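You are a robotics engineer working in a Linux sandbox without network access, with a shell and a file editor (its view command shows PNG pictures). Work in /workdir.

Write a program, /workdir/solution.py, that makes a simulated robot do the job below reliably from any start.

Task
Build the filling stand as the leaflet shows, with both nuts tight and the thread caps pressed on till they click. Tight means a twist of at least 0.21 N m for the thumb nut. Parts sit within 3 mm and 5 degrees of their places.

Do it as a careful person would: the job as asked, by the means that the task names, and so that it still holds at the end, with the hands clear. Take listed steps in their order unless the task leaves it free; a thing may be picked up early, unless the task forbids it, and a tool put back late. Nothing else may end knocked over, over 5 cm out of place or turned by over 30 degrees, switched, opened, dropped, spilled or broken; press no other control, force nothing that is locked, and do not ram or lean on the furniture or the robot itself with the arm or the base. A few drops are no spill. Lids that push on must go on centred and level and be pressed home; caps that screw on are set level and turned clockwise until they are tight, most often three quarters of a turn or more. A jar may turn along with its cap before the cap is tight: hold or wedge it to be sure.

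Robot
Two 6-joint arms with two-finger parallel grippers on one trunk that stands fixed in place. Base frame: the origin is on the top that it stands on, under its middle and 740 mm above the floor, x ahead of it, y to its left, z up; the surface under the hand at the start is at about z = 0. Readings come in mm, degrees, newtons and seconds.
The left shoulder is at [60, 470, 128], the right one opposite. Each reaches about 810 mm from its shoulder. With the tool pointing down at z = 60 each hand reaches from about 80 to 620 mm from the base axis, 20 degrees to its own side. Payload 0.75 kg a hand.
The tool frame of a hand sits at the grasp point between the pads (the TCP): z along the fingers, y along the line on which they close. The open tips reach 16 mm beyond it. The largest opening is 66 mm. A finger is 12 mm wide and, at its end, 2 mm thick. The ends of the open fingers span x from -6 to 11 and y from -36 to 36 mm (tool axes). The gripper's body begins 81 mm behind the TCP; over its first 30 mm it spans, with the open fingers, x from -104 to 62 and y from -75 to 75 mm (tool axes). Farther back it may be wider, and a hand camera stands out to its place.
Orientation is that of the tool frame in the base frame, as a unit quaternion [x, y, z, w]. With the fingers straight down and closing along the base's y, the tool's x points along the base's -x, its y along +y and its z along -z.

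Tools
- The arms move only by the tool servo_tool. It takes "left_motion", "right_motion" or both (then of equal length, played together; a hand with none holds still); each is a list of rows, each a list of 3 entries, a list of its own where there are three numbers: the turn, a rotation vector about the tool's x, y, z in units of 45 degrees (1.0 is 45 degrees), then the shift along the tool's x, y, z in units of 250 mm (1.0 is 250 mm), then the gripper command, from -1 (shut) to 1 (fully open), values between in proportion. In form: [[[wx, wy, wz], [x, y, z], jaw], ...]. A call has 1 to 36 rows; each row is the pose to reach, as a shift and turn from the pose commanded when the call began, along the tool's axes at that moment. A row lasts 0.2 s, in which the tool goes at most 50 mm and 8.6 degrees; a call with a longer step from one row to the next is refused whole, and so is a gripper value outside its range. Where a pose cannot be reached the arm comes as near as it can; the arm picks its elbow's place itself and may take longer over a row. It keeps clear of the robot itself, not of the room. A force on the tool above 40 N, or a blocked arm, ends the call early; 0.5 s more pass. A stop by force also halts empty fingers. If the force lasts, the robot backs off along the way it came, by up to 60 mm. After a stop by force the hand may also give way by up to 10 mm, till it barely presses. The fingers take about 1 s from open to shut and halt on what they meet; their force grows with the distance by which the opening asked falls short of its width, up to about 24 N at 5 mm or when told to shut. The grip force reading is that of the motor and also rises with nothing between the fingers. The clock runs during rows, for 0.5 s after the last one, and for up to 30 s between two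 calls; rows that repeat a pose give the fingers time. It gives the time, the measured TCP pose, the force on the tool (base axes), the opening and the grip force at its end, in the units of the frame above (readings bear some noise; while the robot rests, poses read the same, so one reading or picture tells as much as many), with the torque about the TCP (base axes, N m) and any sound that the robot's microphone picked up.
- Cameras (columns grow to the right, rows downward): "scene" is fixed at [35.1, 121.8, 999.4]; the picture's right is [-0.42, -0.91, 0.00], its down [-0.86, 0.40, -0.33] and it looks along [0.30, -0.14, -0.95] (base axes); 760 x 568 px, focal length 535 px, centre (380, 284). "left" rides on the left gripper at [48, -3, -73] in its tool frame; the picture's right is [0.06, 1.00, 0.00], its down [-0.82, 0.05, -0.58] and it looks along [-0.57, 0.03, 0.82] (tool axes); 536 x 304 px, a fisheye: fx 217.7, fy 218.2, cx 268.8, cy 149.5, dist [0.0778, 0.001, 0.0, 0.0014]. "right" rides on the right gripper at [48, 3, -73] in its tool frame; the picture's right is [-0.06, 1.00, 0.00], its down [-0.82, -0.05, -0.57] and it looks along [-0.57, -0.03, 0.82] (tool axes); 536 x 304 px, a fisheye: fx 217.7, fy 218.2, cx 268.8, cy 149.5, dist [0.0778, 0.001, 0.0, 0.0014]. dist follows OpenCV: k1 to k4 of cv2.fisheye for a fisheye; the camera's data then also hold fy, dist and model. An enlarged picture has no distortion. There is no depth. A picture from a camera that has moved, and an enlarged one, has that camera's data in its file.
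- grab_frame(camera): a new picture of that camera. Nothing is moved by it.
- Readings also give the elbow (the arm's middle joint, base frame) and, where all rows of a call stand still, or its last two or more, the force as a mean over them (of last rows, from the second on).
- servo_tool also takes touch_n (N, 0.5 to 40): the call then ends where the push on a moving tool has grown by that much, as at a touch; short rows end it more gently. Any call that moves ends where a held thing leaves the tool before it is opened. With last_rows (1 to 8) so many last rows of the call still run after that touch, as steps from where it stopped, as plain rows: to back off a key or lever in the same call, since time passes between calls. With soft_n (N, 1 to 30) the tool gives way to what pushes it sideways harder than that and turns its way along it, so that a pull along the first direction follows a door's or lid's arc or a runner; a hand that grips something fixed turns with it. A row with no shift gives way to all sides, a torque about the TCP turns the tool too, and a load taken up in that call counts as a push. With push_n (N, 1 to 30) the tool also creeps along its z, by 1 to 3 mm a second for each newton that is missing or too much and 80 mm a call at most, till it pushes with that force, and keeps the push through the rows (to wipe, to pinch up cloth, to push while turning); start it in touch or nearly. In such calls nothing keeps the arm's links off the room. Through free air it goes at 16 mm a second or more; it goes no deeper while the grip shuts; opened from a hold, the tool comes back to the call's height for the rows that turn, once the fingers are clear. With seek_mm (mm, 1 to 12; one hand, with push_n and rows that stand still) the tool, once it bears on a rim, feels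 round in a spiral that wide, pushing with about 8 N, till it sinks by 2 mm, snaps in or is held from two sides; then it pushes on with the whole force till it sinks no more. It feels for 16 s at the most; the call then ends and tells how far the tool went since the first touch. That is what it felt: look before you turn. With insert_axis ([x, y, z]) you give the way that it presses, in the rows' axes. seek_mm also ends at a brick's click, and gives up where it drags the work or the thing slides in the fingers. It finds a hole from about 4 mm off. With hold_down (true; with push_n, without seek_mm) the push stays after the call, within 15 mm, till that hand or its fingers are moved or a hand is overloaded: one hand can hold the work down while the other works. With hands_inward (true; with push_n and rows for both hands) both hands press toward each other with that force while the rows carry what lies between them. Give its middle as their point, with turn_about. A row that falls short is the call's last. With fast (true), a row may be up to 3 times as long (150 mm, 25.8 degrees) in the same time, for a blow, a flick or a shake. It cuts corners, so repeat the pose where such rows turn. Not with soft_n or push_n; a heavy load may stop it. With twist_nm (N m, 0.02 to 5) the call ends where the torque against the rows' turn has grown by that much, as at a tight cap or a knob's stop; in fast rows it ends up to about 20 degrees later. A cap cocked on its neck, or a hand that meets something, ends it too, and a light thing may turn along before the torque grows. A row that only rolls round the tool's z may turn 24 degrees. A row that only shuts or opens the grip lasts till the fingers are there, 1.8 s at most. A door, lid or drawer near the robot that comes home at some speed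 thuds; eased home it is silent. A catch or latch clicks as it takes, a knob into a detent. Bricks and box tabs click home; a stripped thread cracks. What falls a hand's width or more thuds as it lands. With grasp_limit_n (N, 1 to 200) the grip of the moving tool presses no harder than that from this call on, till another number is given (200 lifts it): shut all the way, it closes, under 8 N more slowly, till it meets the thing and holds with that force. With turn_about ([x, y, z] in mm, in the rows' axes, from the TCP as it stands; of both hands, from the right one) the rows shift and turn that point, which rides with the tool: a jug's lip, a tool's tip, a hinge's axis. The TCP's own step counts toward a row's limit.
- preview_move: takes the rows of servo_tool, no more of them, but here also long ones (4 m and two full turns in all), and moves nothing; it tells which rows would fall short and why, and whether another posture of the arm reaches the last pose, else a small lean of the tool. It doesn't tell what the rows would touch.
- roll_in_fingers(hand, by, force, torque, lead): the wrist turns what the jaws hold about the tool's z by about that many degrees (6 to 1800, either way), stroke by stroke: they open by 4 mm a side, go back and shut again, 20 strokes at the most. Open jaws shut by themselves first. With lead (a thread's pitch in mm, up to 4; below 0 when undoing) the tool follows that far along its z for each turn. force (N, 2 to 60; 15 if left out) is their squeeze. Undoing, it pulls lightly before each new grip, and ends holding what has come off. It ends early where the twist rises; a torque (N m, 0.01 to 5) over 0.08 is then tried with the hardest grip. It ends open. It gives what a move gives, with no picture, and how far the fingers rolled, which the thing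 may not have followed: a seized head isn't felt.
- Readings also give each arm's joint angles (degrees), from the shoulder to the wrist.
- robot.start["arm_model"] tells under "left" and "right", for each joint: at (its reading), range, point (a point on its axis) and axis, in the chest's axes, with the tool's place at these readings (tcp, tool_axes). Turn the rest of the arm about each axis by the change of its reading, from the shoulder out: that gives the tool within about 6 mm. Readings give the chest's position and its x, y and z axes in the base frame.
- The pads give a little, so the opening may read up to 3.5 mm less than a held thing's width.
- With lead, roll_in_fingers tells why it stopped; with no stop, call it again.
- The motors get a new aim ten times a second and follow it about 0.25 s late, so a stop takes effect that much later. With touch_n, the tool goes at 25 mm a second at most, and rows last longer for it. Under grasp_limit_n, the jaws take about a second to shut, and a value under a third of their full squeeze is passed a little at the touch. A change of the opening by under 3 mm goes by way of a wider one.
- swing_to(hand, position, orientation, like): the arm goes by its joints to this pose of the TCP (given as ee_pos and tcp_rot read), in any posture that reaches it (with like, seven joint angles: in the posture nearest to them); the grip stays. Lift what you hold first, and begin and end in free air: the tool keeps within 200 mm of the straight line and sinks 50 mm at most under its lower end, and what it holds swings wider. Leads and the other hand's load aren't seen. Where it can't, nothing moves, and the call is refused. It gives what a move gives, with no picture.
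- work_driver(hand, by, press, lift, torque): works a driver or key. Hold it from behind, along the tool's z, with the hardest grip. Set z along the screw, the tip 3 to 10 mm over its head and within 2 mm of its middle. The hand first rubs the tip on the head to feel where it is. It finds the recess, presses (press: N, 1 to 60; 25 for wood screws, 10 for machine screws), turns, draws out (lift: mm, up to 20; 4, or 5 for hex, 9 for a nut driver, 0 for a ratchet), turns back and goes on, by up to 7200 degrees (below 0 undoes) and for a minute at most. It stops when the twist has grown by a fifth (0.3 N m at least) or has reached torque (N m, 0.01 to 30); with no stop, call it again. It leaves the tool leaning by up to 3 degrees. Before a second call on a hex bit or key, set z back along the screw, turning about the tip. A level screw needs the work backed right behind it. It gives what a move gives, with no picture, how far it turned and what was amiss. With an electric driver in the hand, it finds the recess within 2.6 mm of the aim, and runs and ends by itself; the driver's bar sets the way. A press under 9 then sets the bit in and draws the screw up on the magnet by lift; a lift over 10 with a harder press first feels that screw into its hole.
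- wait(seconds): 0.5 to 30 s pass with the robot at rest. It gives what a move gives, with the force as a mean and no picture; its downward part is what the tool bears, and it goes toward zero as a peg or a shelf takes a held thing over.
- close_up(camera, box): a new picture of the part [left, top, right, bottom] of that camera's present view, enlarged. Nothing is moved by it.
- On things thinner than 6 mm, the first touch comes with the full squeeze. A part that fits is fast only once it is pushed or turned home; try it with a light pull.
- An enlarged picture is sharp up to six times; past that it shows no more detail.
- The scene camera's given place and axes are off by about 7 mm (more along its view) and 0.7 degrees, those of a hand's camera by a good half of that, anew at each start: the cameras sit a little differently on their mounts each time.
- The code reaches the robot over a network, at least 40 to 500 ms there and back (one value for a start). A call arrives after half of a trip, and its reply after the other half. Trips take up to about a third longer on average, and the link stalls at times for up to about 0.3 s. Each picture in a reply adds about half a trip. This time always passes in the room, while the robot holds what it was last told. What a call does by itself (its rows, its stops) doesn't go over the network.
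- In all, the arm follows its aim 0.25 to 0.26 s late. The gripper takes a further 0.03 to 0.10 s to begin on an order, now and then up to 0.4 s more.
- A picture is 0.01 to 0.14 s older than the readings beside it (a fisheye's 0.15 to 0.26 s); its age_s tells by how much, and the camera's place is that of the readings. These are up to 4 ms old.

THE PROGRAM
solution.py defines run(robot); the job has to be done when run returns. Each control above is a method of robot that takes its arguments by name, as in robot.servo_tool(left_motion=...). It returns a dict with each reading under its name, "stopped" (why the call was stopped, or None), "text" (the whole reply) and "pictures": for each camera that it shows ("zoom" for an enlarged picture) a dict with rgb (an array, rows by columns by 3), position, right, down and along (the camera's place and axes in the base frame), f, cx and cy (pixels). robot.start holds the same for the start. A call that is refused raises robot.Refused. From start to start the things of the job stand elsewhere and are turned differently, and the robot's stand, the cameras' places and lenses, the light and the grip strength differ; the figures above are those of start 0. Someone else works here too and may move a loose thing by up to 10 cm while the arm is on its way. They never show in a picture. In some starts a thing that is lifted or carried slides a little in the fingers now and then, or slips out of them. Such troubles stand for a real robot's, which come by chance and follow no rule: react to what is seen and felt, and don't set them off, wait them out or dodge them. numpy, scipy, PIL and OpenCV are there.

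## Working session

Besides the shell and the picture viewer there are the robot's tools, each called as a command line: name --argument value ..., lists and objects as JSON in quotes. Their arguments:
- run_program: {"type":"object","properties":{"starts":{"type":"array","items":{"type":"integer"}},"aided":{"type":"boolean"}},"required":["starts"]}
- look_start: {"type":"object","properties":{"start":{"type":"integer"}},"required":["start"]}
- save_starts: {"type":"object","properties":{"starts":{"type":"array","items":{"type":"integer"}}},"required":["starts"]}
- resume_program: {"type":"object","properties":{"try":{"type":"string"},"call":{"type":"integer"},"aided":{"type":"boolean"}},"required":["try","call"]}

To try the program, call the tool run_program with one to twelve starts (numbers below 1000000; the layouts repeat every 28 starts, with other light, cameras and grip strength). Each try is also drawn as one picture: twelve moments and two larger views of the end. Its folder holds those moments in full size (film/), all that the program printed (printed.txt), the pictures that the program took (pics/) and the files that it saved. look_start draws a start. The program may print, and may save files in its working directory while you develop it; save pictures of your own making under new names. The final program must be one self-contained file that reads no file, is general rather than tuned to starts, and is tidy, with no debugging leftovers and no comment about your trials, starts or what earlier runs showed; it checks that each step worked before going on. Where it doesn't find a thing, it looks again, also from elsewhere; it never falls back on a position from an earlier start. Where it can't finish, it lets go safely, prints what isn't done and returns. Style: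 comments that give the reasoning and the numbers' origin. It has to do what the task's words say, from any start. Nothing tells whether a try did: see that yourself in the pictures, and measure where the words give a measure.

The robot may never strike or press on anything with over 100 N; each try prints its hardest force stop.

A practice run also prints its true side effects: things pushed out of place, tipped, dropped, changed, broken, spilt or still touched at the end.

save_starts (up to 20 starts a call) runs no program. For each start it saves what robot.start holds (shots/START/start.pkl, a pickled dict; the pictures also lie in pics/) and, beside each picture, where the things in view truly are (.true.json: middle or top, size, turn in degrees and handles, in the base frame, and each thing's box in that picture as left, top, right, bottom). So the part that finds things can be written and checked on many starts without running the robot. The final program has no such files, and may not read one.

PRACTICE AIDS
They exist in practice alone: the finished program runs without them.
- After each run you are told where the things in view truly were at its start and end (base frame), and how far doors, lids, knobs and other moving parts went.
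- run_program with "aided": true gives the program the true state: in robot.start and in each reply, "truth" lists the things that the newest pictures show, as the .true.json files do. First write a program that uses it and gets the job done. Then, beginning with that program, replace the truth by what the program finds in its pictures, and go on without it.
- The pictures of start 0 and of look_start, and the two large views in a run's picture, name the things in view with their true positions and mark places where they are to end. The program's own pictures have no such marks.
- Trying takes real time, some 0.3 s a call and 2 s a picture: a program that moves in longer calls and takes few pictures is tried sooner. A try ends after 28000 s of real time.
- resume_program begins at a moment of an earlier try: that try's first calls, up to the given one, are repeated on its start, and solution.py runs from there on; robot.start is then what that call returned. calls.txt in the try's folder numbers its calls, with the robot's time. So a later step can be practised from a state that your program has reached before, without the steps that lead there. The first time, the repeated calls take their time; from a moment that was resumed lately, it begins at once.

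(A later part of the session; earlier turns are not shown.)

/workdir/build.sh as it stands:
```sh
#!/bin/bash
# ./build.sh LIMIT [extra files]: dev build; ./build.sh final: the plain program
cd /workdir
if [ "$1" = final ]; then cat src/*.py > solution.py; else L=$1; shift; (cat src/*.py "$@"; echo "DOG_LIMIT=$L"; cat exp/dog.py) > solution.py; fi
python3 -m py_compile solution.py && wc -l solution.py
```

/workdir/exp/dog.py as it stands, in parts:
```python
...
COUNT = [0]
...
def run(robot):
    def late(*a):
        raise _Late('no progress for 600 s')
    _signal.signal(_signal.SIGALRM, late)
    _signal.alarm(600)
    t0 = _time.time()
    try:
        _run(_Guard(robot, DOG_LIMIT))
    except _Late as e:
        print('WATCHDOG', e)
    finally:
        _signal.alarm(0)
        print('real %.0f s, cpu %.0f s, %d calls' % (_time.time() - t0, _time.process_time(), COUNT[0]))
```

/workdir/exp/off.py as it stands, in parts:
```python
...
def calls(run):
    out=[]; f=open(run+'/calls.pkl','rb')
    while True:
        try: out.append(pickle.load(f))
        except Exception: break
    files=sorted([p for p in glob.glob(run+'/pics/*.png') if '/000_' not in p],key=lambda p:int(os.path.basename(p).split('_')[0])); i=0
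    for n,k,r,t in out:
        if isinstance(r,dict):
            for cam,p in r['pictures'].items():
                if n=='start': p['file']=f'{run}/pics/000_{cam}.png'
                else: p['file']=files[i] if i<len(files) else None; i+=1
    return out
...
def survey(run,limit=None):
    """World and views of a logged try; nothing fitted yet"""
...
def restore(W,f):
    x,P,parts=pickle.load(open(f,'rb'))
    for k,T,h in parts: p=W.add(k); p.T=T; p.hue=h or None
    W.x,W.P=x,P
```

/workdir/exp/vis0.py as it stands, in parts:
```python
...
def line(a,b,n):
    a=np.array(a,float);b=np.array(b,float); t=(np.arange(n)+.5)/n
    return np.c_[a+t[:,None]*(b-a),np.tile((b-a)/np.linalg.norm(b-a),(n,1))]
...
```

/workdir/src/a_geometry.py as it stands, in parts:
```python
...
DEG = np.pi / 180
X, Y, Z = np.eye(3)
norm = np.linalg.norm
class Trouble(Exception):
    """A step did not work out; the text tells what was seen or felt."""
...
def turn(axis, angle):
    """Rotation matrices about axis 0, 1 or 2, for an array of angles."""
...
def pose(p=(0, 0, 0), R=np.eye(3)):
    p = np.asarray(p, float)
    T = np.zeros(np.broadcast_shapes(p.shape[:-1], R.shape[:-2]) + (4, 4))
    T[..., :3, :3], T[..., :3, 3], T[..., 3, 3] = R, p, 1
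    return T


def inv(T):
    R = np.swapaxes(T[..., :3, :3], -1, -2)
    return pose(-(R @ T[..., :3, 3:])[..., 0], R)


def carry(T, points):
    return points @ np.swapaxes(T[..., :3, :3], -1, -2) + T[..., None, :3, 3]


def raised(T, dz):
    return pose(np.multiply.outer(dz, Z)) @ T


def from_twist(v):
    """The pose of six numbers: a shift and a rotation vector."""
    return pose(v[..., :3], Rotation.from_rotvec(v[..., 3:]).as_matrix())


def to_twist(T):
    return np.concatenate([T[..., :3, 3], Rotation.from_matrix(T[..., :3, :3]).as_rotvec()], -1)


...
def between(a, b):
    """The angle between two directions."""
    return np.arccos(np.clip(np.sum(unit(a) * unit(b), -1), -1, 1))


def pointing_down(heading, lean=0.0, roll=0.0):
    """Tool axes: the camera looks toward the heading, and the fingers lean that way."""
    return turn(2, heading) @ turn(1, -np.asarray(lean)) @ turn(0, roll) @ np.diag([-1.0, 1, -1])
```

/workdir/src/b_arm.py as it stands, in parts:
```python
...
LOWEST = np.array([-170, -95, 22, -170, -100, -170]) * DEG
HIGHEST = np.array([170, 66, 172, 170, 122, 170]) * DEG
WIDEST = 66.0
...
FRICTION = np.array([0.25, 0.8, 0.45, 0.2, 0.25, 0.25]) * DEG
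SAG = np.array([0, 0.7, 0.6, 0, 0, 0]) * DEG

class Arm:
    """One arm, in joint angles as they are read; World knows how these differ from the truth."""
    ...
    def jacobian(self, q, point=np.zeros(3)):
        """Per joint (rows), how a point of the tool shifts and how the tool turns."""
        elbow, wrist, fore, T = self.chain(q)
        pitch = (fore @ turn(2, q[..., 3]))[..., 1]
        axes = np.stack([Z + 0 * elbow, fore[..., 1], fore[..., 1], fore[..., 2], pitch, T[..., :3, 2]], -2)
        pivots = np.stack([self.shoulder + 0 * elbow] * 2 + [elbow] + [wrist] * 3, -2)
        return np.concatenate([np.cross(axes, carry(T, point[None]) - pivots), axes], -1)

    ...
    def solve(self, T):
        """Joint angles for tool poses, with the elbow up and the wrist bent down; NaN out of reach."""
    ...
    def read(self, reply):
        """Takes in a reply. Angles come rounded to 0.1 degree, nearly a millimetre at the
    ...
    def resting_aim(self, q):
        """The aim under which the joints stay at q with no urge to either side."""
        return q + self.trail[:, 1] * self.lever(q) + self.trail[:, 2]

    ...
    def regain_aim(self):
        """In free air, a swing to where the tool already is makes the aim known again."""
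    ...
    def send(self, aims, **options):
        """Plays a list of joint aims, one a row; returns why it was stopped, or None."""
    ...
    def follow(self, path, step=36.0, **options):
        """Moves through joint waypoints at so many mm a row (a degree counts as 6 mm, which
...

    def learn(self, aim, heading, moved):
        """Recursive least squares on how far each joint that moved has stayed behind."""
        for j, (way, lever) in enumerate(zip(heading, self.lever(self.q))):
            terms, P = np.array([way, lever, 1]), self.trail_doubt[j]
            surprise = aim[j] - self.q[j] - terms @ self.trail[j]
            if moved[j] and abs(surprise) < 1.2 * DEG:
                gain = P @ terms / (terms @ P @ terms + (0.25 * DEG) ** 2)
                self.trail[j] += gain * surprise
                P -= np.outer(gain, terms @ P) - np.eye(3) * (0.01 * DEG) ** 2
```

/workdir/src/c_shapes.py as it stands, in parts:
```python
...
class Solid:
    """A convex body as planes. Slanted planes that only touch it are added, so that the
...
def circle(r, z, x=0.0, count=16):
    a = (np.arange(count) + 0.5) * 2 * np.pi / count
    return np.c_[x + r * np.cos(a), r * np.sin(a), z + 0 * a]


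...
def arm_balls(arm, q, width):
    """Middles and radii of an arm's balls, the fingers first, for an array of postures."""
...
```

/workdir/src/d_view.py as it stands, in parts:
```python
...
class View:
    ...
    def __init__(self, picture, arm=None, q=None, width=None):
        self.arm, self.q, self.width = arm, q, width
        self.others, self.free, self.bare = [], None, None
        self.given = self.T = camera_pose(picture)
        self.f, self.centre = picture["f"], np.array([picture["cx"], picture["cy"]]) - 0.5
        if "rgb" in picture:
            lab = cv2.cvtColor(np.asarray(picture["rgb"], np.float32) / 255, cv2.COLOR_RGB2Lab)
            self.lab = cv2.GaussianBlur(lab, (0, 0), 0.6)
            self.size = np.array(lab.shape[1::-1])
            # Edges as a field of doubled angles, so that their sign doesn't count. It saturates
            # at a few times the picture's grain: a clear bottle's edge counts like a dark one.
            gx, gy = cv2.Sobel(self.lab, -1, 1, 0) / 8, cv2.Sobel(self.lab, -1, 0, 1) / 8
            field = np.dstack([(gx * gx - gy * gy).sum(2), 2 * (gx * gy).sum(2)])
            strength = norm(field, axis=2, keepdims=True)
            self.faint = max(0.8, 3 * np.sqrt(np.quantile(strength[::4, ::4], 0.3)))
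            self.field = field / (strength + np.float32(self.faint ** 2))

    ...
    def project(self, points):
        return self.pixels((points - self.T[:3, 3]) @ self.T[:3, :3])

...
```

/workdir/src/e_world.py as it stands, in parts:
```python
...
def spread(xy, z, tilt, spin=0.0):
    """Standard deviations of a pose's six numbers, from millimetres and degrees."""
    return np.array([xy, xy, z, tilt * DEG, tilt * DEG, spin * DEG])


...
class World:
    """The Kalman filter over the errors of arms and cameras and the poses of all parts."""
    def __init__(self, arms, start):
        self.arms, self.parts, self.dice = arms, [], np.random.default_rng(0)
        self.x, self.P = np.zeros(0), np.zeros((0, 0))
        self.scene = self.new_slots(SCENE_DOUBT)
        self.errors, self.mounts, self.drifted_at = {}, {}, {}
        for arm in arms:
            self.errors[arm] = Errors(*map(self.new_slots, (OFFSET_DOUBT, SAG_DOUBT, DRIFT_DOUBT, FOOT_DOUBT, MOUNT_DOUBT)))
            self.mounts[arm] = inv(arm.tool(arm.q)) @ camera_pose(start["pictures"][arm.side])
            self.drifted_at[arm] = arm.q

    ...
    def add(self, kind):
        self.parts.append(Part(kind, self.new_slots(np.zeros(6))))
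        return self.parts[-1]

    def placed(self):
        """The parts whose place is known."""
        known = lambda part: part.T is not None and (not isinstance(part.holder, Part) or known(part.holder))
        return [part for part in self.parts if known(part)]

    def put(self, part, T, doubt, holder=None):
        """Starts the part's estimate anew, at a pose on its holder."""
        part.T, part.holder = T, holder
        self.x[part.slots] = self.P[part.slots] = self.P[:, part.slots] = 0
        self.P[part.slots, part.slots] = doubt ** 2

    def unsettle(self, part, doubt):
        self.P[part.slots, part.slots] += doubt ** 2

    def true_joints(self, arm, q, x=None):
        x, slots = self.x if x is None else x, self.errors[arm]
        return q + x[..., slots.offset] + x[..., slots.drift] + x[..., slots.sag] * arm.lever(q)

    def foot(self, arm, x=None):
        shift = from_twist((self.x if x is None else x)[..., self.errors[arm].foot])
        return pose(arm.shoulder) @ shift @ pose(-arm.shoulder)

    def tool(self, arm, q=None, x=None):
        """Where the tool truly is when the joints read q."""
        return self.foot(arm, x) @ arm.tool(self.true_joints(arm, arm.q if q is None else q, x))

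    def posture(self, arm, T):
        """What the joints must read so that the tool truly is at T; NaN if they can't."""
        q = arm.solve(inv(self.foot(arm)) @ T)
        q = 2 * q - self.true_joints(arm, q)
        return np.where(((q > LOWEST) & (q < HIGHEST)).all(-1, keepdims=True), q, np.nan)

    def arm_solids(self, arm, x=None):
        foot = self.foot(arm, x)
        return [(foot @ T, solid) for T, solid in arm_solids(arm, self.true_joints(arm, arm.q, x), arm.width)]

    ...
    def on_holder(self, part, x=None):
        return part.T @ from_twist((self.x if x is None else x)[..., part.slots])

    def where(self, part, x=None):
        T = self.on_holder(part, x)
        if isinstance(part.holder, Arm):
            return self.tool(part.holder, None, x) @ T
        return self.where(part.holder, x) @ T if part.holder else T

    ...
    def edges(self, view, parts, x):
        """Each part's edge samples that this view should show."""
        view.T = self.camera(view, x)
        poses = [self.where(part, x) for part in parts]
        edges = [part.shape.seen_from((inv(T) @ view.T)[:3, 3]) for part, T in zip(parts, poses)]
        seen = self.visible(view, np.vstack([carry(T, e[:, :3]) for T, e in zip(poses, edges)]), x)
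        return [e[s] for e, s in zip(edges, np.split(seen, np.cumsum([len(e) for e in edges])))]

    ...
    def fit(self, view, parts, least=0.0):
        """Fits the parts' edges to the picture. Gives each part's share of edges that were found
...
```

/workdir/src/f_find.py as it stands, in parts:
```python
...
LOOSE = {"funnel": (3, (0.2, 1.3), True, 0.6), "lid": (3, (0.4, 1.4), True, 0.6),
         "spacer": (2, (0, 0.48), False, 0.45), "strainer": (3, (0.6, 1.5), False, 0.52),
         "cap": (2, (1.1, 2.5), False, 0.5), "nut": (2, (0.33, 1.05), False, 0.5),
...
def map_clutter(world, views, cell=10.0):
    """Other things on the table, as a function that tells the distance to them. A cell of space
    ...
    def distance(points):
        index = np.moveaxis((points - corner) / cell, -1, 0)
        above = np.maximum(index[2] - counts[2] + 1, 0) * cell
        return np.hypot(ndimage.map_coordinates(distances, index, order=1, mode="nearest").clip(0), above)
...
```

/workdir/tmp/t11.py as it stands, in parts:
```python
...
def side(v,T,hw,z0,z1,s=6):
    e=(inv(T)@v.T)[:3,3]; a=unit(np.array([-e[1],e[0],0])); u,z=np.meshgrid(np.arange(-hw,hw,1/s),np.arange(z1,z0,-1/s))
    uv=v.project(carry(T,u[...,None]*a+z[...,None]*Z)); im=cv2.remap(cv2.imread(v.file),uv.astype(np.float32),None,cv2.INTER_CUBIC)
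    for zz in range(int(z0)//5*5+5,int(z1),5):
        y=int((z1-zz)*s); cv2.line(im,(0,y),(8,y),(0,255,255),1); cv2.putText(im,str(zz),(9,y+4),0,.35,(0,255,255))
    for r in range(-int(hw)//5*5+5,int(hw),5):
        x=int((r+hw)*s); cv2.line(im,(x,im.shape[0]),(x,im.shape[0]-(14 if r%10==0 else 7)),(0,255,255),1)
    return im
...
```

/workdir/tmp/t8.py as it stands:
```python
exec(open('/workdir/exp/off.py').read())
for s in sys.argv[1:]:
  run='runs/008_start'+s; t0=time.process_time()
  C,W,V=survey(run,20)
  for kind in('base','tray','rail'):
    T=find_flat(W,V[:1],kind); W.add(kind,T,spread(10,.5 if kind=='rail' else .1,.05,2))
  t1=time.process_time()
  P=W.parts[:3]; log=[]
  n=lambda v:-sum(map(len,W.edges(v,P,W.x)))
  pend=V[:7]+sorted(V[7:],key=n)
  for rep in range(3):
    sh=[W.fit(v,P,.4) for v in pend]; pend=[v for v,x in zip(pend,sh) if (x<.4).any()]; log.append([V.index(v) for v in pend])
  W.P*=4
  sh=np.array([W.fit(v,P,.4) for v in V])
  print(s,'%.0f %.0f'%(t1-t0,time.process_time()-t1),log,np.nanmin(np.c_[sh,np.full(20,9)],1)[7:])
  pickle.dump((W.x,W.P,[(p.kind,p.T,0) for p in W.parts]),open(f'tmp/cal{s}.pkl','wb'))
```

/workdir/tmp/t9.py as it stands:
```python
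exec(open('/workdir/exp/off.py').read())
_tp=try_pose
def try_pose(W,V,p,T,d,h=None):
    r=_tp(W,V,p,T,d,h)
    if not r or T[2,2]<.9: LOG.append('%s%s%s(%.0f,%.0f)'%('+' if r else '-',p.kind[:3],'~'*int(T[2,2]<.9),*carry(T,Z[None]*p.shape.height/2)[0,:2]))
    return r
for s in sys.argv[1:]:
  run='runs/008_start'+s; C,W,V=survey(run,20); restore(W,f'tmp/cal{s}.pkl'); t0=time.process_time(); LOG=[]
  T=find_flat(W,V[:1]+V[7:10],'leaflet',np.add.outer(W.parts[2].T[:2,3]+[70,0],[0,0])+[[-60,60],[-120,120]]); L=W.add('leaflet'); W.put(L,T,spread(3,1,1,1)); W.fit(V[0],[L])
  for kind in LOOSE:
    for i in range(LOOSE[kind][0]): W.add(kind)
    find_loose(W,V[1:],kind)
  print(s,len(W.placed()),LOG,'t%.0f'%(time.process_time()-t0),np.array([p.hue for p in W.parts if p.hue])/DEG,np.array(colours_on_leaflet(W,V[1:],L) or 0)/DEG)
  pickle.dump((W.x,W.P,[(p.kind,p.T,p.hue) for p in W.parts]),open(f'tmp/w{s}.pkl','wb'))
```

```bash
cd /workdir
cat > src/g_plan.py <<'E'


# ------------------------------------------------------------------------------------ planning

PAD = np.array([3.0, 0, 11])        # the middle of a fingertip's pad, in tool axes
HOVER = 45.0                        # above a grasp: the fingers clear the part, the camera sees it
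# The mast in the middle and the arms' feet.
FIXTURES = [Solid(np.vstack([circle(r, 0), circle(r, z)]) + y * Y)
            for y, r, z in ((0, 24, 700), (0, 55, 70), (470, 110, 30), (-470, 110, 30), (470, 70, 170), (-470, 70, 170))]


class Handling:
    """How a kind of part is held and fitted. A grip is the height of the fingertips on the part,
    its width there, and the tool's leans about the line on which the fingers close (degrees).
    `clear` and `entry` are the heights over its seat at which it is free, and meets the rim."""

    def __init__(self, grips, clear, entry, step=15):
        self.clear, self.entry = clear, entry
        tips, self.widths, self.leans = np.array([(z, w, lean * DEG) for z, w, leans in grips for lean in leans]).T
        middles = np.outer(tips + 6.5 * abs(np.sin(self.leans)) + 5 * np.cos(self.leans), Z)
        self.grips = pose(middles, pointing_down(0.0, self.leans)) @ pose(-PAD)
        self.spins = pose(R=turn(2, np.arange(0, 360, step) * DEG))


HANDLING = {
    "tray": Handling([(5, 59, range(-20, 21, 5))], 24, 24, step=180),
    "rail": Handling([(-3, 40, range(-20, 21, 5))], 38, 38, step=180),
    "bottle": Handling([(139, 26, range(-20, 51, 10)), (92, 49, range(60, 101, 10))], 20, 20),
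    "spacer": Handling([(32, 18, range(-20, 51, 10))], 88, 88),
    "nut": Handling([(6, 28, (0, 4, 8, 12, 20, 30, 40))], 30, 30),
    "cap": Handling([(3, 16, (0, 4, 8, 12, 20, 30, 40))], 10, 10),
    "funnel": Handling([(60, 56, range(-20, 91, 10))], 31, 12),
    "strainer": Handling([(8, 11.4, range(-10, 31, 10))], 22, 22),
    "lid": Handling([(13, 14.4, range(-20, 51, 10))], 6, 6),
}
Seat = collections.namedtuple("Seat", "holder T")
Plan = collections.namedtuple("Plan", "cost arm grip pick_spin seat place_spin")


class Room:
    """What an arm has to keep away from just now."""

    def __init__(self, world, arm, but=()):
        self.world, self.arm = world, arm
        solids = world.solids([p for p in world.placed() if p not in but and p.holder is not arm])
        solids += [(pose(), solid) for solid in FIXTURES]
        solids += [solid for other in world.arms if other is not arm for solid in world.arm_solids(other)]
        self.solids = [(inv(T), solid, carry(T, solid.points).min(0), carry(T, solid.points).max(0)) for T, solid in solids]

    def cost(self, q, width, wanted, load=None):
        """Per posture, a cost that grows as gaps fall under the wanted one; 100 and more means
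        a hit. `load` are the points of a held part, in tool axes."""
        world, arm = self.world, self.arm
        points, radii = arm_balls(arm, world.true_joints(arm, q), width)
        points = carry(world.foot(arm), points)
        if load is not None:
            points, radii = np.hstack([points, carry(world.tool(arm, q), load)]), np.r_[radii, np.zeros(len(load))]
        flat, sizes = points.reshape(-1, 3), np.tile(radii, len(q))
        gaps, columns, reach = flat[:, 2] - sizes, flat.T.copy(), sizes + wanted
        for back, solid, low, high in self.solids:
            near = np.flatnonzero((columns[1] > low[1] - reach) & (columns[1] < high[1] + reach) & (columns[2] < high[2] + reach))
            near = near[(columns[0, near] > low[0] - reach[near]) & (columns[0, near] < high[0] + reach[near])]
            if len(near):
                gaps[near] = np.minimum(gaps[near], solid.distance(carry(back, flat[near])) - sizes[near])
        lack, clutter = ((1 - g.reshape(len(q), -1) / wanted).clip(0, 1.5) ** 2 for g in (gaps, world.clutter(flat) - sizes))
        return 3 * lack.max(1) + 0.3 * lack.sum(1) + 0.15 * clutter.sum(1) + 100 * (gaps.reshape(len(q), -1).min(1) < 0)


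def open_for(width):
    return min(width + 14, WIDEST)


def grasp_costs(world, arm, part, T, holder, placing):
    """For each grip and spin, what speaks against taking or leaving the part so at pose T."""
    handling = HANDLING[part.kind]
    # A funnel's solid is filled, but the fingers do fit into it.
    room = Room(world, arm, [part] + [holder] * (part.kind == "strainer"))
    top = max(HOVER, handling.clear + 14) if holder else HOVER
    lifts = np.linspace(0, top, 2 + int(top / 40))
    q = world.posture(arm, raised((T @ handling.spins @ handling.grips[:, None])[:, :, None], lifts))
    able = (abs(np.diff(q, axis=2)) < 35 * DEG).all((2, 3))
    costs = np.full(able.shape, np.inf)
    for width in np.unique(handling.widths):
        some = able & (handling.widths == width)[:, None]
        if some.any():
            costs[some] = room.cost(q[some].reshape(-1, 6), open_for(width), 10.0).reshape(-1, len(lifts)).max(1)
    # The wrist aims finely only while it is well bent, and a stretched elbow steers badly.
    awkward = (np.maximum(45 - q[..., 4] / DEG, 0) / 15) ** 2 + (np.maximum(36 - q[..., 2] / DEG, 0) / 10) ** 2
    awkward += (np.maximum(abs(q[..., 3]) / DEG - 30, 0) / 50) ** 2 + (q[..., 5] / (170 * DEG)) ** 2
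    awkward += ((np.minimum(q - LOWEST, HIGHEST - q) < 4 * DEG).any(-1)) * 3.0
    lean = between(-(T @ handling.spins @ handling.grips[:, None])[..., :3, 2], Z)
    costs += np.nan_to_num(awkward).max(2) * (1.0 if placing else 0.5) + (lean / ((25 if placing else 35) * DEG)) ** 2
    return np.where(costs < 100, costs, np.inf)


def seat_pose(world, seat):
    return world.where(seat.holder) @ seat.T if seat.holder else seat.T


def join(arm, picks, seat, places):
    """The best plan from two tables of costs. The lean is kept, while a part may spin freely."""
    total = picks.min(1) + places.min(1)
    grip = total.argmin()
    return Plan(total[grip], arm, grip, picks[grip].argmin(), seat, places[grip].argmin())


def climb(world, arm, q):
    """Postures from q on, each 20 mm higher, as straight up as the arm's reach allows."""
    postures, weights = [q], np.repeat([1, 250.0], 3)
    start = arm.tool(q)
    for height in np.arange(20.0, 400 - start[2, 3], 20):
        for _ in range(2):
            T, J = arm.tool(q), arm.jacobian(q) * weights
            miss = np.r_[start[:3, 3] + height * Z - T[:3, 3], to_twist(start @ inv(T))[3:]] * weights
            J[2] *= q[2] > LOWEST[2] + 4 * DEG
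            q = np.clip(q + np.linalg.solve(J @ J.T + 200 * np.eye(6), J @ miss), LOWEST, HIGHEST)
        postures.append(q)
    return np.array(postures)


def route(world, arm, goal):
    """Joint waypoints to the goal: up, across and down, no higher than it takes to keep 25 mm off."""
    room, load = Room(world, arm), arm.load and carry(world.on_holder(arm.load), arm.load.shape.skin)
    cost = lambda q: room.cost(q, max(arm.width, arm.opening), 25.0, load)
    up, down = climb(world, arm, arm.q), climb(world, arm, goal)
    up_costs, down_costs = (np.cumsum(np.r_[0, cost(q)[1:] + 0.1]) for q in (up, down))
    best, best_cost = None, 100
    for i, j in sorted(itertools.product(range(0, len(up), 2), range(0, len(down), 2)), key=lambda ij: up_costs[ij[0]] + down_costs[ij[1]]):
        if up_costs[i] + down_costs[j] >= best_cost:
            break
        # A joint that swings the whole arm moves the hand by up to 10 mm a degree.
        count = 2 + int((abs(up[i] - down[j]) / DEG * [10, 8, 6, 3, 3, 2]).max() / 18)
        total = up_costs[i] + down_costs[j] + cost(np.linspace(up[i], down[j], count)[1:]).sum()
        if total < best_cost:
            best, best_cost = np.vstack([up[1:i + 1], down[j::-1]]), total
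    if best is None:
        raise Trouble(f"the {arm.side} arm finds no free way")
    return best
E
cat > src/h_hands.py <<'E'


# -------------------------------------------------------------------------------------- skills

class Hands:
    """Looking, taking a part and setting it down, with checks at every turn."""

    def __init__(self, robot):
        self.robot = robot
        self.arms = [Arm(robot, "right"), Arm(robot, "left")]
        self.world = World(self.arms, robot.start)

    def look(self, arm, target):
        """A picture from the hand, some 75 degrees wide, at the height of a point."""
        x, y, z = carry(inv(self.world.tool(arm) @ self.world.mounts[arm]), target[None])[0]
        lens = self.robot.start["pictures"][arm.side]
        row = int(np.clip(lens["cy"] + lens["f"] * np.arctan2(y, z), 20, 284))
        reply = self.robot.close_up(camera=arm.side, box=[118, row - 20, 418, row + 20])
        return self.world.view(reply["pictures"]["zoom"], arm)

    def overlook(self, points=None):
        """A picture from the scene camera, enlarged to these points."""
        if points is None:
            return self.world.view(self.robot.grab_frame(camera="scene")["pictures"]["scene"])
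        whole = self.world.view(self.robot.start["pictures"]["scene"])
        uv = whole.project(points)
        box = np.r_[np.clip(uv.min(0), 0, whole.size - 40), np.clip(uv.max(0), 40, whole.size)]
        return self.world.view(self.robot.close_up(camera="scene", box=box.astype(int).tolist())["pictures"]["zoom"])

    def move(self, arm, path, **options):
        if not np.isfinite(path).all():
            raise Trouble(f"that is out of the {arm.side} arm's reach")
        stopped = arm.follow(path, **options)
        if stopped:
            raise Trouble(f"the {arm.side} arm was stopped: {stopped}")

    def travel(self, arm, T):
        goal = self.world.posture(arm, T)
        if not np.isfinite(goal).all():
            raise Trouble(f"that is out of the {arm.side} arm's reach")
        self.move(arm, route(self.world, arm, goal))

    def slide(self, arm, T, step=12.0):
        """Moves the tool in a straight line."""
        here = self.world.tool(arm)
        twist = to_twist(inv(here) @ T)
        shares = np.linspace(0, 1, 2 + int(norm(twist[:3]) / 20))[1:]
        self.move(arm, self.world.posture(arm, here @ from_twist(np.outer(shares, twist))), step=step)

    def lift(self, arm, height, step=16.0):
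        self.move(arm, climb(self.world, arm, arm.q)[1:1 + int(np.ceil(height / 20))], step=step)

    def settle(self, arm, point, target, flat, steep, sink=0.0, heading=None):
        """Brings a point of the tool within `flat` mm of a target in plan and `steep` mm in height.
        Shoulder and elbow stick and then jump by millimetres, so the wrist does the fine work.
        With `sink`, the target lies about that far down the arc that the shoulder alone gives."""
        for _ in range(12):
            T, J = self.world.tool(arm), arm.jacobian(self.world.true_joints(arm, arm.q), point)
            miss = target - carry(T, point[None])[0]
            high = -miss[2] - sink
            miss -= J[1, :3] / J[1, 2] * (miss[2] if sink else miss[2] * (abs(high) > steep))
            swing = 0.0 if heading is None else np.cross(T[:3, :3] @ heading[0], heading[1])[2]
            if abs(high) < steep and norm(miss[:2]) + 100 * abs(swing) < flat:
                return True
            change, wrist = np.zeros(6), [3, 4] + [5] * (heading is not None)
            change[1] = -high / J[1, 2] * (abs(high) > steep)
            change[wrist] = np.linalg.solve(J[wrist][:, [0, 1, 5][:len(wrist)]].T, np.r_[miss[:2], swing][:len(wrist)])
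            self.nudge(arm, change)
        return False

    def nudge(self, arm, change):
        stopped = arm.nudge(change)
        if stopped:
            raise Trouble(f"the {arm.side} arm was stopped: {stopped}")

    def sink(self, arm, point, height):
        """Lowers a point of the tool to a height by the shoulder alone, in small pushes that stay
        gentle if it lands on something. Gives what is left of the way."""
        left = lambda: carry(self.world.tool(arm), point[None])[0, 2] - height
        idle = 0
        while left() > 0 and idle < 3:
            before = left()
            self.nudge(arm, np.eye(6)[1] * -(min(before, 2) + 0.8 * idle + 0.5) / arm.jacobian(arm.q, point)[1, 2])
            idle = idle + 1 if before - left() < 0.3 else 0
        return left()

    def sight(self, arm, parts, doubt=None):
        """Fits the first part, and the others with it, to a new picture from the hand."""
        view = self.look(arm, carry(self.world.where(parts[0]), parts[0].shape.heart[None])[0])
        if doubt is not None:
            self.world.unsettle(parts[0], doubt)
        return self.world.fit(view, parts, np.r_[0.3, np.zeros(len(parts) - 1)])[0] >= 0.3

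    def pick(self, part, plan):
        world, arm, handling = self.world, plan.arm, HANDLING[part.kind]
        grip, width = handling.grips[plan.grip], handling.widths[plan.grip]
        grasp = lambda: world.where(part) @ handling.spins[plan.pick_spin] @ grip
        arm.opening = open_for(width)
        self.travel(arm, raised(grasp(), HOVER))
        if not self.sight(arm, [part], spread(1, 0, 0)):
            part.T = None
            raise Trouble(f"the {part.name} is not where it was")
        self.slide(arm, raised(grasp(), 1.0))
        self.settle(arm, PAD, carry(grasp(), PAD[None])[0], 1.2, 1.5)
        held = inv(world.tool(arm)) @ grasp() @ inv(grip)
        arm.grip(0)
        if abs(arm.width - width + 1.5) > 4:
            arm.grip(open_for(width))
            raise Trouble(f"the fingers met {arm.width:.0f} mm instead of the {part.name}")
        # The fingers centre it between them; along them it stays where it was.
        held[1, 3] -= carry(held, carry(grip, PAD[None]))[0, 1]
        world.put(part, held, np.array([1, 0.4, 0.8, 0.7 * DEG, 1.5 * DEG, 0.7 * DEG * bool(part.shape.boxes)]), arm)
        arm.load = part
        self.lift(arm, HOVER)

    def place(self, part, plan):
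        world, arm, seat, handling = self.world, plan.arm, plan.seat, HANDLING[part.kind]
        seated = lambda: seat_pose(world, seat) @ handling.spins[plan.place_spin]
        over = lambda height: seated() @ pose(height * Z) @ inv(world.on_holder(part))
        stack = [p for p in world.placed() if p is seat.holder or isinstance(p.holder, Part) or p.kind == "base"]
        self.travel(arm, over(handling.clear + 14))
        self.sight(arm, [part] + stack)
        nose = world.on_holder(part)[:3, 3]
        heading = (world.on_holder(part)[:3, 0], seated()[:3, 0]) if part.shape.boxes else None
        rim = carry(seated(), handling.entry * Z[None])[0]
        self.slide(arm, over(handling.entry + 4))
        self.settle(arm, nose, rim, 0.3, 2.0, sink=4.0, heading=heading)
        if self.sink(arm, nose, rim[2] - 3) > 1:
            raise Trouble(f"the {part.name} does not go in")
        self.slide(arm, over(1.0), step=8.0)
        self.sink(arm, nose, seated()[2, 3] + 0.5)
        self.release(part, plan)

    def release(self, part, plan):
        world, arm, seat, handling = self.world, plan.arm, plan.seat, HANDLING[part.kind]
        arm.grip(open_for(handling.widths[plan.grip]))
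        arm.load = None
        world.put(part, seat.T, spread(1, 2, 1.5, 0.3 * bool(part.shape.boxes)), seat.holder)
        self.lift(arm, HOVER)
        self.sight(arm, [part] + [p for p in world.placed() if p is not part and (isinstance(p.holder, Part) or p.kind == "base")])
E
python3 - <<'E'
def sub(f,a,b):
    s=open(f).read(); assert a in s,(f,a); open(f,'w').write(s.replace(a,b,1))
sub('src/b_arm.py','''    def learn(self''','''    def nudge(self, change):
        """Small joint steps. A joint at rest sticks, so it is broken loose with a short pulse."""
        rest = self.resting_aim(self.q + change)
        pulse = (STICTION * np.sign(change) + 1.5 * change) * (abs(change) > 0.04 * DEG)
        return self.send([rest + pulse, rest])

    def grip(self, opening):
        self.opening = opening
        return self.send([self.aim])

    def learn(self''')
sub('src/b_arm.py','''SAG = np''','''STICTION = np.array([0.3, 1.1, 0.55, 0.3, 0.3, 0.3]) * DEG
SAG = np''')
sub('src/e_world.py','''        self.x, self.P = np.zeros(0), np.zeros((0, 0))
''','''        self.x, self.P = np.zeros(0), np.zeros((0, 0))
        self.clutter = lambda points: np.full(len(points), np.inf)
''')
sub('src/d_view.py','''        self.others, self.free, self.bare = [], None, None
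''','''        self.others, self.free, self.bare = [], None, None
''')
E
cat > exp/trace.py <<'E'


# ---- development only: cached survey, traces ----
import os as _os, pickle as _pk, time as _tm
np.set_printoptions(precision=2, suppress=True, linewidth=200)
START = int(_os.getcwd().split('start')[-1].split('_')[0].split('-')[0]) if 'start' in _os.getcwd() else 0
_LOG = open('trace.txt', 'w'); _N = [0]
def LOG(*a):
    print('%4d' % COUNT[0], *a, file=_LOG, flush=True)
def overlay(W, v, parts, tag):
    im = cv2.cvtColor(np.uint8(np.clip(cv2.cvtColor(v.lab, cv2.COLOR_Lab2RGB), 0, 1) * 255), cv2.COLOR_RGB2BGR)
    for i, (p, e) in enumerate(zip(parts, W.edges(v, parts, W.x))):
        for u in v.project(carry(W.where(p), e[:, :3])):
            cv2.circle(im, tuple(np.round(u * 8).astype(int).tolist()), 5, (255, 0, 255) if i == 0 else (0, 255, 255), -1, cv2.LINE_AA, 3)
    cv2.imwrite('ov_%03d_%s.jpg' % (COUNT[0], tag), im)
def tw(T):
    t = to_twist(T); return np.r_[t[:3], t[3:] / DEG]
_fit = World.fit
TRACE_FITS = [False]
def _fit_t(s, view, parts, least=0.0):
    before = [s.on_holder(p) for p in parts]
    r = _fit(s, view, parts, least)
    if TRACE_FITS[0]:
        LOG('   fit', parts[0].name, 'held' if isinstance(parts[0].holder, Arm) else 'seated' if parts[0].holder else '', r[:5], 'moved', tw(inv(before[0]) @ s.on_holder(parts[0])))
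        overlay(s, view, parts, parts[0].kind)
    return r
World.fit = _fit_t
_settle = Hands.settle
def _settle_t(s, arm, point, target, flat, steep, **k):
    n = COUNT[0]; m = lambda: carry(s.world.tool(arm), point[None])[0] - target
    a = m(); r = _settle(s, arm, point, target, flat, steep, **k); LOG('   settle', a, '->', m(), COUNT[0] - n, r); return r
Hands.settle = _settle_t
_sink = Hands.sink
def _sink_t(s, arm, point, height):
    n = COUNT[0]; m = lambda: carry(s.world.tool(arm), point[None])[0] - height * Z
    a = m(); r = _sink(s, arm, point, height); b = m(); LOG('   sink %.1f -> %.1f' % (a[2], r), 'side', (b - a)[:2], COUNT[0] - n, 'F', arm.force); return r
Hands.sink = _sink_t
_slide = Hands.slide
def _slide_t(s, arm, T, step=12.0):
    _slide(s, arm, T, step); LOG('   slide miss', s.world.tool(arm)[:3, 3] - T[:3, 3], 'F', arm.force)
Hands.slide = _slide_t
_read = Arm.read
def _read_t(s, reply):
    _read(s, reply)
    extra = [l for l in reply['text'].split('\n') if not l.startswith(('time', 'left', 'right', 'chest', 'truth'))] if reply is not s.robot.start else []
    if extra or reply.get('stopped'): LOG('   !!', reply.get('stopped'), ' | '.join(extra)[:400])
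Arm.read = _read_t
_grip = Arm.grip
def _grip_t(s, w):
    r = _grip(s, w); LOG('   grip', w, '->', s.width, s.reply[s.side + '_finger_force']); return r
Arm.grip = _grip_t
def cached_survey(H):
    x, P, parts = _pk.load(open('/workdir/tmp/w%d.pkl' % START, 'rb')); W = H.world
    for k, T, h in parts:
        p = W.add(k); p.T = T; p.hue = h
    W.x, W.P = x, P
    for a in H.arms:
        a.opening = 66
        a.follow(climb(W, a, a.q)[1:6]); a.regain_aim()
        a.follow([W.posture(a, pose([230, 530 * a.out, 330], pointing_down(10 * DEG * a.out)))])
    TRACE_FITS[0] = True
E
cat > exp/e5.py <<'E'


def run(robot):
    H=Hands(robot); W=H.world; cached_survey(H); of=lambda k:[p for p in W.parts if p.kind==k]
    base,tray,rail=W.parts[:3]
    steps=[(tray,Seat(base,pose(PLATE*Z)))]+[(b,Seat(tray,pose([x,0,2]))) for b,x in zip(of('bottle'),POCKETS)]
    steps+=[(b,Seat(base,pose([x,0,SHOULDER]))) for b,x in zip(of('spacer'),POSTS)]+[(rail,Seat(base,pose((SHOULDER+50)*Z)))]
    last=None
    try:
      for part,seat in steps:
        t0=_tm.process_time()
        plan=min((join(a,grasp_costs(W,a,part,W.where(part),None,False),seat,grasp_costs(W,a,part,seat_pose(W,seat),seat.holder,True)) for a in H.arms),key=lambda p:p.cost)
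        LOG(part.name,W.where(part)[:3,3].round(),plan.arm.side,'cost %.1f lean %.0f'%(plan.cost,HANDLING[part.kind].leans[plan.grip]/DEG),'cpu %.1f'%(_tm.process_time()-t0),'t',plan.arm.reply['time'])
        if not np.isfinite(plan.cost): continue
        if last and last is not plan.arm: H.travel(last,pose([230,530*last.out,330],pointing_down(10*DEG*last.out)))
        last=plan.arm
        H.pick(part,plan); H.place(part,plan)
    except Trouble as e:
        LOG('TROUBLE',e); print(e)
E
./build.sh 1500 exp/trace.py exp/e5.py
cat > tmp/t13.py <<'E'
exec(open('/workdir/exp/off.py').read())
for s in sys.argv[1:]:
  C,W,V=survey('runs/008_start'+s,20); restore(W,f'tmp/w{s}.pkl'); t0=time.process_time(); W.clutter=map_clutter(W,V); print(s,'clutter %.1f'%(time.process_time()-t0))
  for a in W.arms: a.q=W.posture(a,pose([230,530*a.out,330],pointing_down(10*DEG*a.out)))
  of=lambda k:[p for p in W.parts if p.kind==k]; base,tray,rail=W.parts[:3]
  byhue=lambda k:[sorted(of(k),key=lambda p:p.hue)[i] for i in(1,2,0)]
  steps=[(tray,Seat(base,pose(PLATE*Z)))]+[(b,Seat(tray,pose([x,0,2]))) for b,x in zip(of('bottle'),POCKETS)]
  steps+=[(b,Seat(base,pose([x,0,SHOULDER]))) for b,x in zip(of('spacer'),POSTS)]+[(rail,Seat(base,pose((SHOULDER+50)*Z)))]
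  steps+=[(b,Seat(base,pose([x,0,z]))) for k,z in(('nut',191.5),('cap',211.5)) for b,x in zip(of(k),POSTS)]
  steps+=[(b,Seat(rail,pose([x,0,-23]))) for b,x in zip(byhue('funnel'),POCKETS)]+[(b,Seat(f,pose([0,0,z]))) for L,z in((of('strainer'),56.5),(byhue('lid'),72)) for b,f in zip(L,byhue('funnel'))]
  o=[]; t0=time.process_time()
  for part,seat in steps:
    PL=[join(a,grasp_costs(W,a,part,W.where(part),None,False),seat,grasp_costs(W,a,part,seat_pose(W,seat),seat.holder,True)) for a in W.arms]; plan=min(PL,key=lambda p:p.cost); h=HANDLING[part.kind]
    o.append('%s %s %.1f/%.0f'%(part.kind[:3],plan.arm.side[0],plan.cost,h.leans[plan.grip]/DEG))
    if np.isfinite(plan.cost):
      a=plan.arm; q0=a.q; g=h.grips[plan.grip]
      try:
        a.q=route(W,a,W.posture(a,raised(W.where(part)@h.spins[plan.pick_spin]@g,HOVER)))[-1]
        W.put(part,inv(g),STANDING,a); a.load=part
        r=route(W,a,W.posture(a,raised(seat_pose(W,seat)@h.spins[plan.place_spin]@g,h.clear+14))); o[-1]+=' z%.0f'%a.tool(r)[:,2,3].max()
      except Trouble as e: o[-1]+=' NOWAY'
      a.q=q0; a.load=None
    W.put(part,seat.T,STANDING,seat.holder)
  print('  ',', '.join(o),'cpu %.0f'%(time.process_time()-t0))
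E
export OMP_NUM_THREADS=1 OPENBLAS_NUM_THREADS=1
(python3 tmp/t13.py 0 1 2 3 4 6 > tmp/o1.txt 2>&1 &  python3 tmp/t13.py 7 8 11 12 15 18 > tmp/o2.txt 2>&1; wait); cat tmp/o1.txt tmp/o2.txt
```

```text
1356 solution.py
0 clutter 1.3
   tra r 2.4/10 z110, bot r 0.0/0 z285, bot r 0.0/0 z326, bot r 0.0/0 z326, spa l 0.3/10 z348, spa r 0.0/0 z324, rai r 8.3/5 z369, nut r 1.7/12 z297, nut r 1.4/4 z339, cap l 3.2/20 z299, cap r 2.4/8 z298, fun l 2.5/30 z359, fun l 4.0/40 z325, fun r 2.4/30 z369, str r 0.5/10 z353, str r 0.1/0 z318, str r 0.1/0 z358, lid l 2.5/30 z359, lid l 5.4/40 z356, lid r inf/-20 cpu 7
1 clutter 1.1
   tra r 2.4/10 z76, bot r 0.0/0 z246, bot r 0.0/0 z325, bot r 0.0/0 z365, spa r 0.3/10 z324, spa r 0.0/0 z324, rai r 6.9/0 z370, nut l 3.1/30 z303, nut r 1.6/4 NOWAY, cap r 2.8/8 z296, cap r 2.5/8 z336, fun r 0.0/0 z348, fun r inf/-20, fun r 6.6/40 z366, str r 0.1/0 z347, str r 0.1/0 z357, str r 0.7/-10 z317, lid r 0.6/10 z363, lid r 1.4/20 z365, lid r 0.4/0 z322 cpu 7
2 clutter 1.0
   tra r 2.5/5 z73, bot r 0.0/0 z243, bot r 0.0/0 z350, bot r 0.0/0 z365, spa r 2.4/-20 z315, spa r 0.0/0 z323, rai r 4.5/10 z364, nut l 1.4/12 z331, nut r 1.3/8 z378, cap l 2.8/12 z296, cap r 2.6/8 z295, fun l 2.2/30 z324, fun r 0.1/0 z348, fun r 0.0/0 z361, str r 0.5/10 z312, str r 0.1/0 z316, str r 0.4/-10 z354, lid r 1.2/20 z359, lid l 4.7/40 z322, lid r inf/-20 cpu 7
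3 clutter 1.1
   tra r 2.4/10 z105, bot r 0.0/0 z244, bot r 0.0/0 z400, bot r 0.0/0 z364, spa r 1.1/20 z320, spa r 0.0/0 z323, rai r 4.1/5 z328, nut r 2.1/20 z299, nut r 1.4/8 z298, cap r 3.4/20 z296, cap r 3.2/0 z294, fun r 0.2/10 z320, fun l 4.1/40 z362, fun r 0.0/0 z361, str r 0.3/10 z317, str r 0.5/0 z316, str r 0.6/-10 z351, lid l 2.4/30 z324, lid r 2.4/30 z365, lid r 8.9/50 z327 cpu 7
4 clutter 1.0
   tra r 2.4/10 z76, bot r 0.0/0 z247, bot r 0.0/0 z326, bot r 0.1/0 z366, spa l 1.0/20 z331, spa r 0.7/-10 z323, rai r 4.8/10 z332, nut l 1.9/20 z305, nut r inf/0, cap r 3.6/20 z302, cap r 2.7/8 z298, fun l 2.3/30 z361, fun l 4.1/40 z362, fun r 0.0/0 z363, str r 0.5/10 z320, str r 0.2/0 z348, str r 0.2/0 z318, lid l 2.5/30 z361, lid r 0.8/-10 z351, lid r 2.7/30 z372 cpu 6
6 clutter 0.9
   tra r 2.5/10 z351, bot r 0.0/0 z243, bot r 0.0/0 z241, bot r 0.0/0 z360, spa r 0.3/10 z324, spa r 0.0/0 z318, rai r 8.6/-5 z366, nut r 1.3/4 z297, nut r 1.3/4 z293, cap r 2.7/8 z295, cap r 2.5/8 z331, fun r 1.2/20 z363, fun r inf/-20, fun r 0.1/0 z398, str r 0.1/0 z315, str r 0.1/0 z353, str r 0.7/-10 z351, lid l 6.5/50 z384, lid r 0.4/0 z402, lid r inf/-20 cpu 5
7 clutter 1.0
   tra r 2.3/10 z74, bot r 0.0/0 z246, bot r 0.0/0 z286, bot r 0.0/0 z245, spa r 1.0/20 z354, spa r 0.0/0 z364, rai r 7.1/10 z368, nut r 1.5/12 z296, nut r 1.3/8 z299, cap r 3.3/12 NOWAY, cap r 2.6/4 z335, fun r 1.9/-20 z349, fun r 0.0/0 z363, fun r 0.0/0 z362, str r 0.4/10 z351, str r 0.5/-10 z354, str r 0.2/0 z357, lid l 4.4/40 z366, lid r 4.1/40 z361, lid r inf/-20 cpu 6
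8 clutter 1.0
   tra r 2.4/10 z77, bot r 0.0/0 z247, bot r 0.0/0 z399, bot r 0.0/0 z366, spa l 1.0/20 z328, spa r 0.0/0 z324, rai r 4.0/5 z331, nut r 2.7/20 NOWAY, nut r 1.5/4 z298, cap r 3.2/20 z300, cap r 2.5/8 z336, fun l 2.3/30 z356, fun l 25.7/90 z370, fun r 0.2/10 z364, str r 0.5/10 z321, str r 0.4/0 z319, str r 5.7/30 z361, lid l 2.5/30 z356, lid r 4.1/40 z366, lid r 0.4/0 z363 cpu 7
11 clutter 1.1
   tra r 2.4/10 z352, bot r 0.0/0 z245, bot r 0.0/0 z244, bot r 0.0/0 z365, spa l 0.2/10 z325, spa r 0.0/0 z323, rai r 6.0/10 z367, nut r 2.0/20 z295, nut r 2.6/20 z295, cap r 3.4/20 z293, cap r 2.8/8 z293, fun l 1.2/20 z349, fun l 4.0/40 z327, fun r 0.0/0 z361, str r 0.3/10 NOWAY, str r 0.0/0 z349, str r 0.3/0 z356, lid l 2.5/30 z365, lid l 4.4/40 z360, lid r 8.5/50 z315 cpu 7
12 clutter 0.8
   tra r 2.3/10 z75, bot r 0.0/0 z284, bot r 0.0/0 z362, bot r 0.0/0 z325, spa r 1.1/20 z328, spa r 1.0/20 z329, rai r 3.9/0 z329, nut l 1.4/12 z298, nut r 1.4/12 z301, cap r 3.4/20 z334, cap r 6.1/40 z303, fun r 0.2/10 z352, fun l 4.3/40 z351, fun r inf/-20, str r 0.4/10 z320, str r 0.0/0 z354, str r 0.3/-10 z358, lid l 2.5/30 z356, lid r 0.5/10 z365, lid r inf/-20 cpu 7
15 clutter 0.9
   tra r 2.4/10 z391, bot r 0.0/0 z249, bot r 0.0/0 z248, bot r 14.4/80 z330, spa r 1.1/20 z321, spa r inf/-20, rai r 9.8/5 z372, nut r 2.1/20 z303, nut r 1.4/4 z299, cap r 3.4/20 z300, cap r 2.7/8 z336, fun r 0.3/10 z351, fun l 21.9/90 z347, fun r 6.4/50 z397, str r 0.3/10 z321, str r 0.5/-10 z319, str r 0.3/0 z359, lid l 2.7/30 z361, lid r 0.4/0 z324, lid l 7.3/50 z355 cpu 6
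18 clutter 0.9
   tra r 2.4/10 z188, bot r 0.0/0 z248, bot r 0.0/0 z247, bot r 0.0/0 z367, spa l 1.0/20 z322, spa r 0.0/0 z365, rai r 5.2/0 z330, nut l 1.4/12 z322, nut r 1.4/4 z339, cap l 3.2/20 z293, cap r 2.8/8 z297, fun r 0.2/10 z323, fun r 3.9/40 z366, fun r inf/-20, str r 0.4/10 z320, str r 0.5/-10 z320, str r 0.2/0 z358, lid l 2.8/30 z348, lid r 0.4/0 z356, lid r 5.3/40 z365 cpu 5
```

```bash
cd /workdir; ./build.sh 1500 exp/trace.py exp/e5.py
```

```text
1356 solution.py
```

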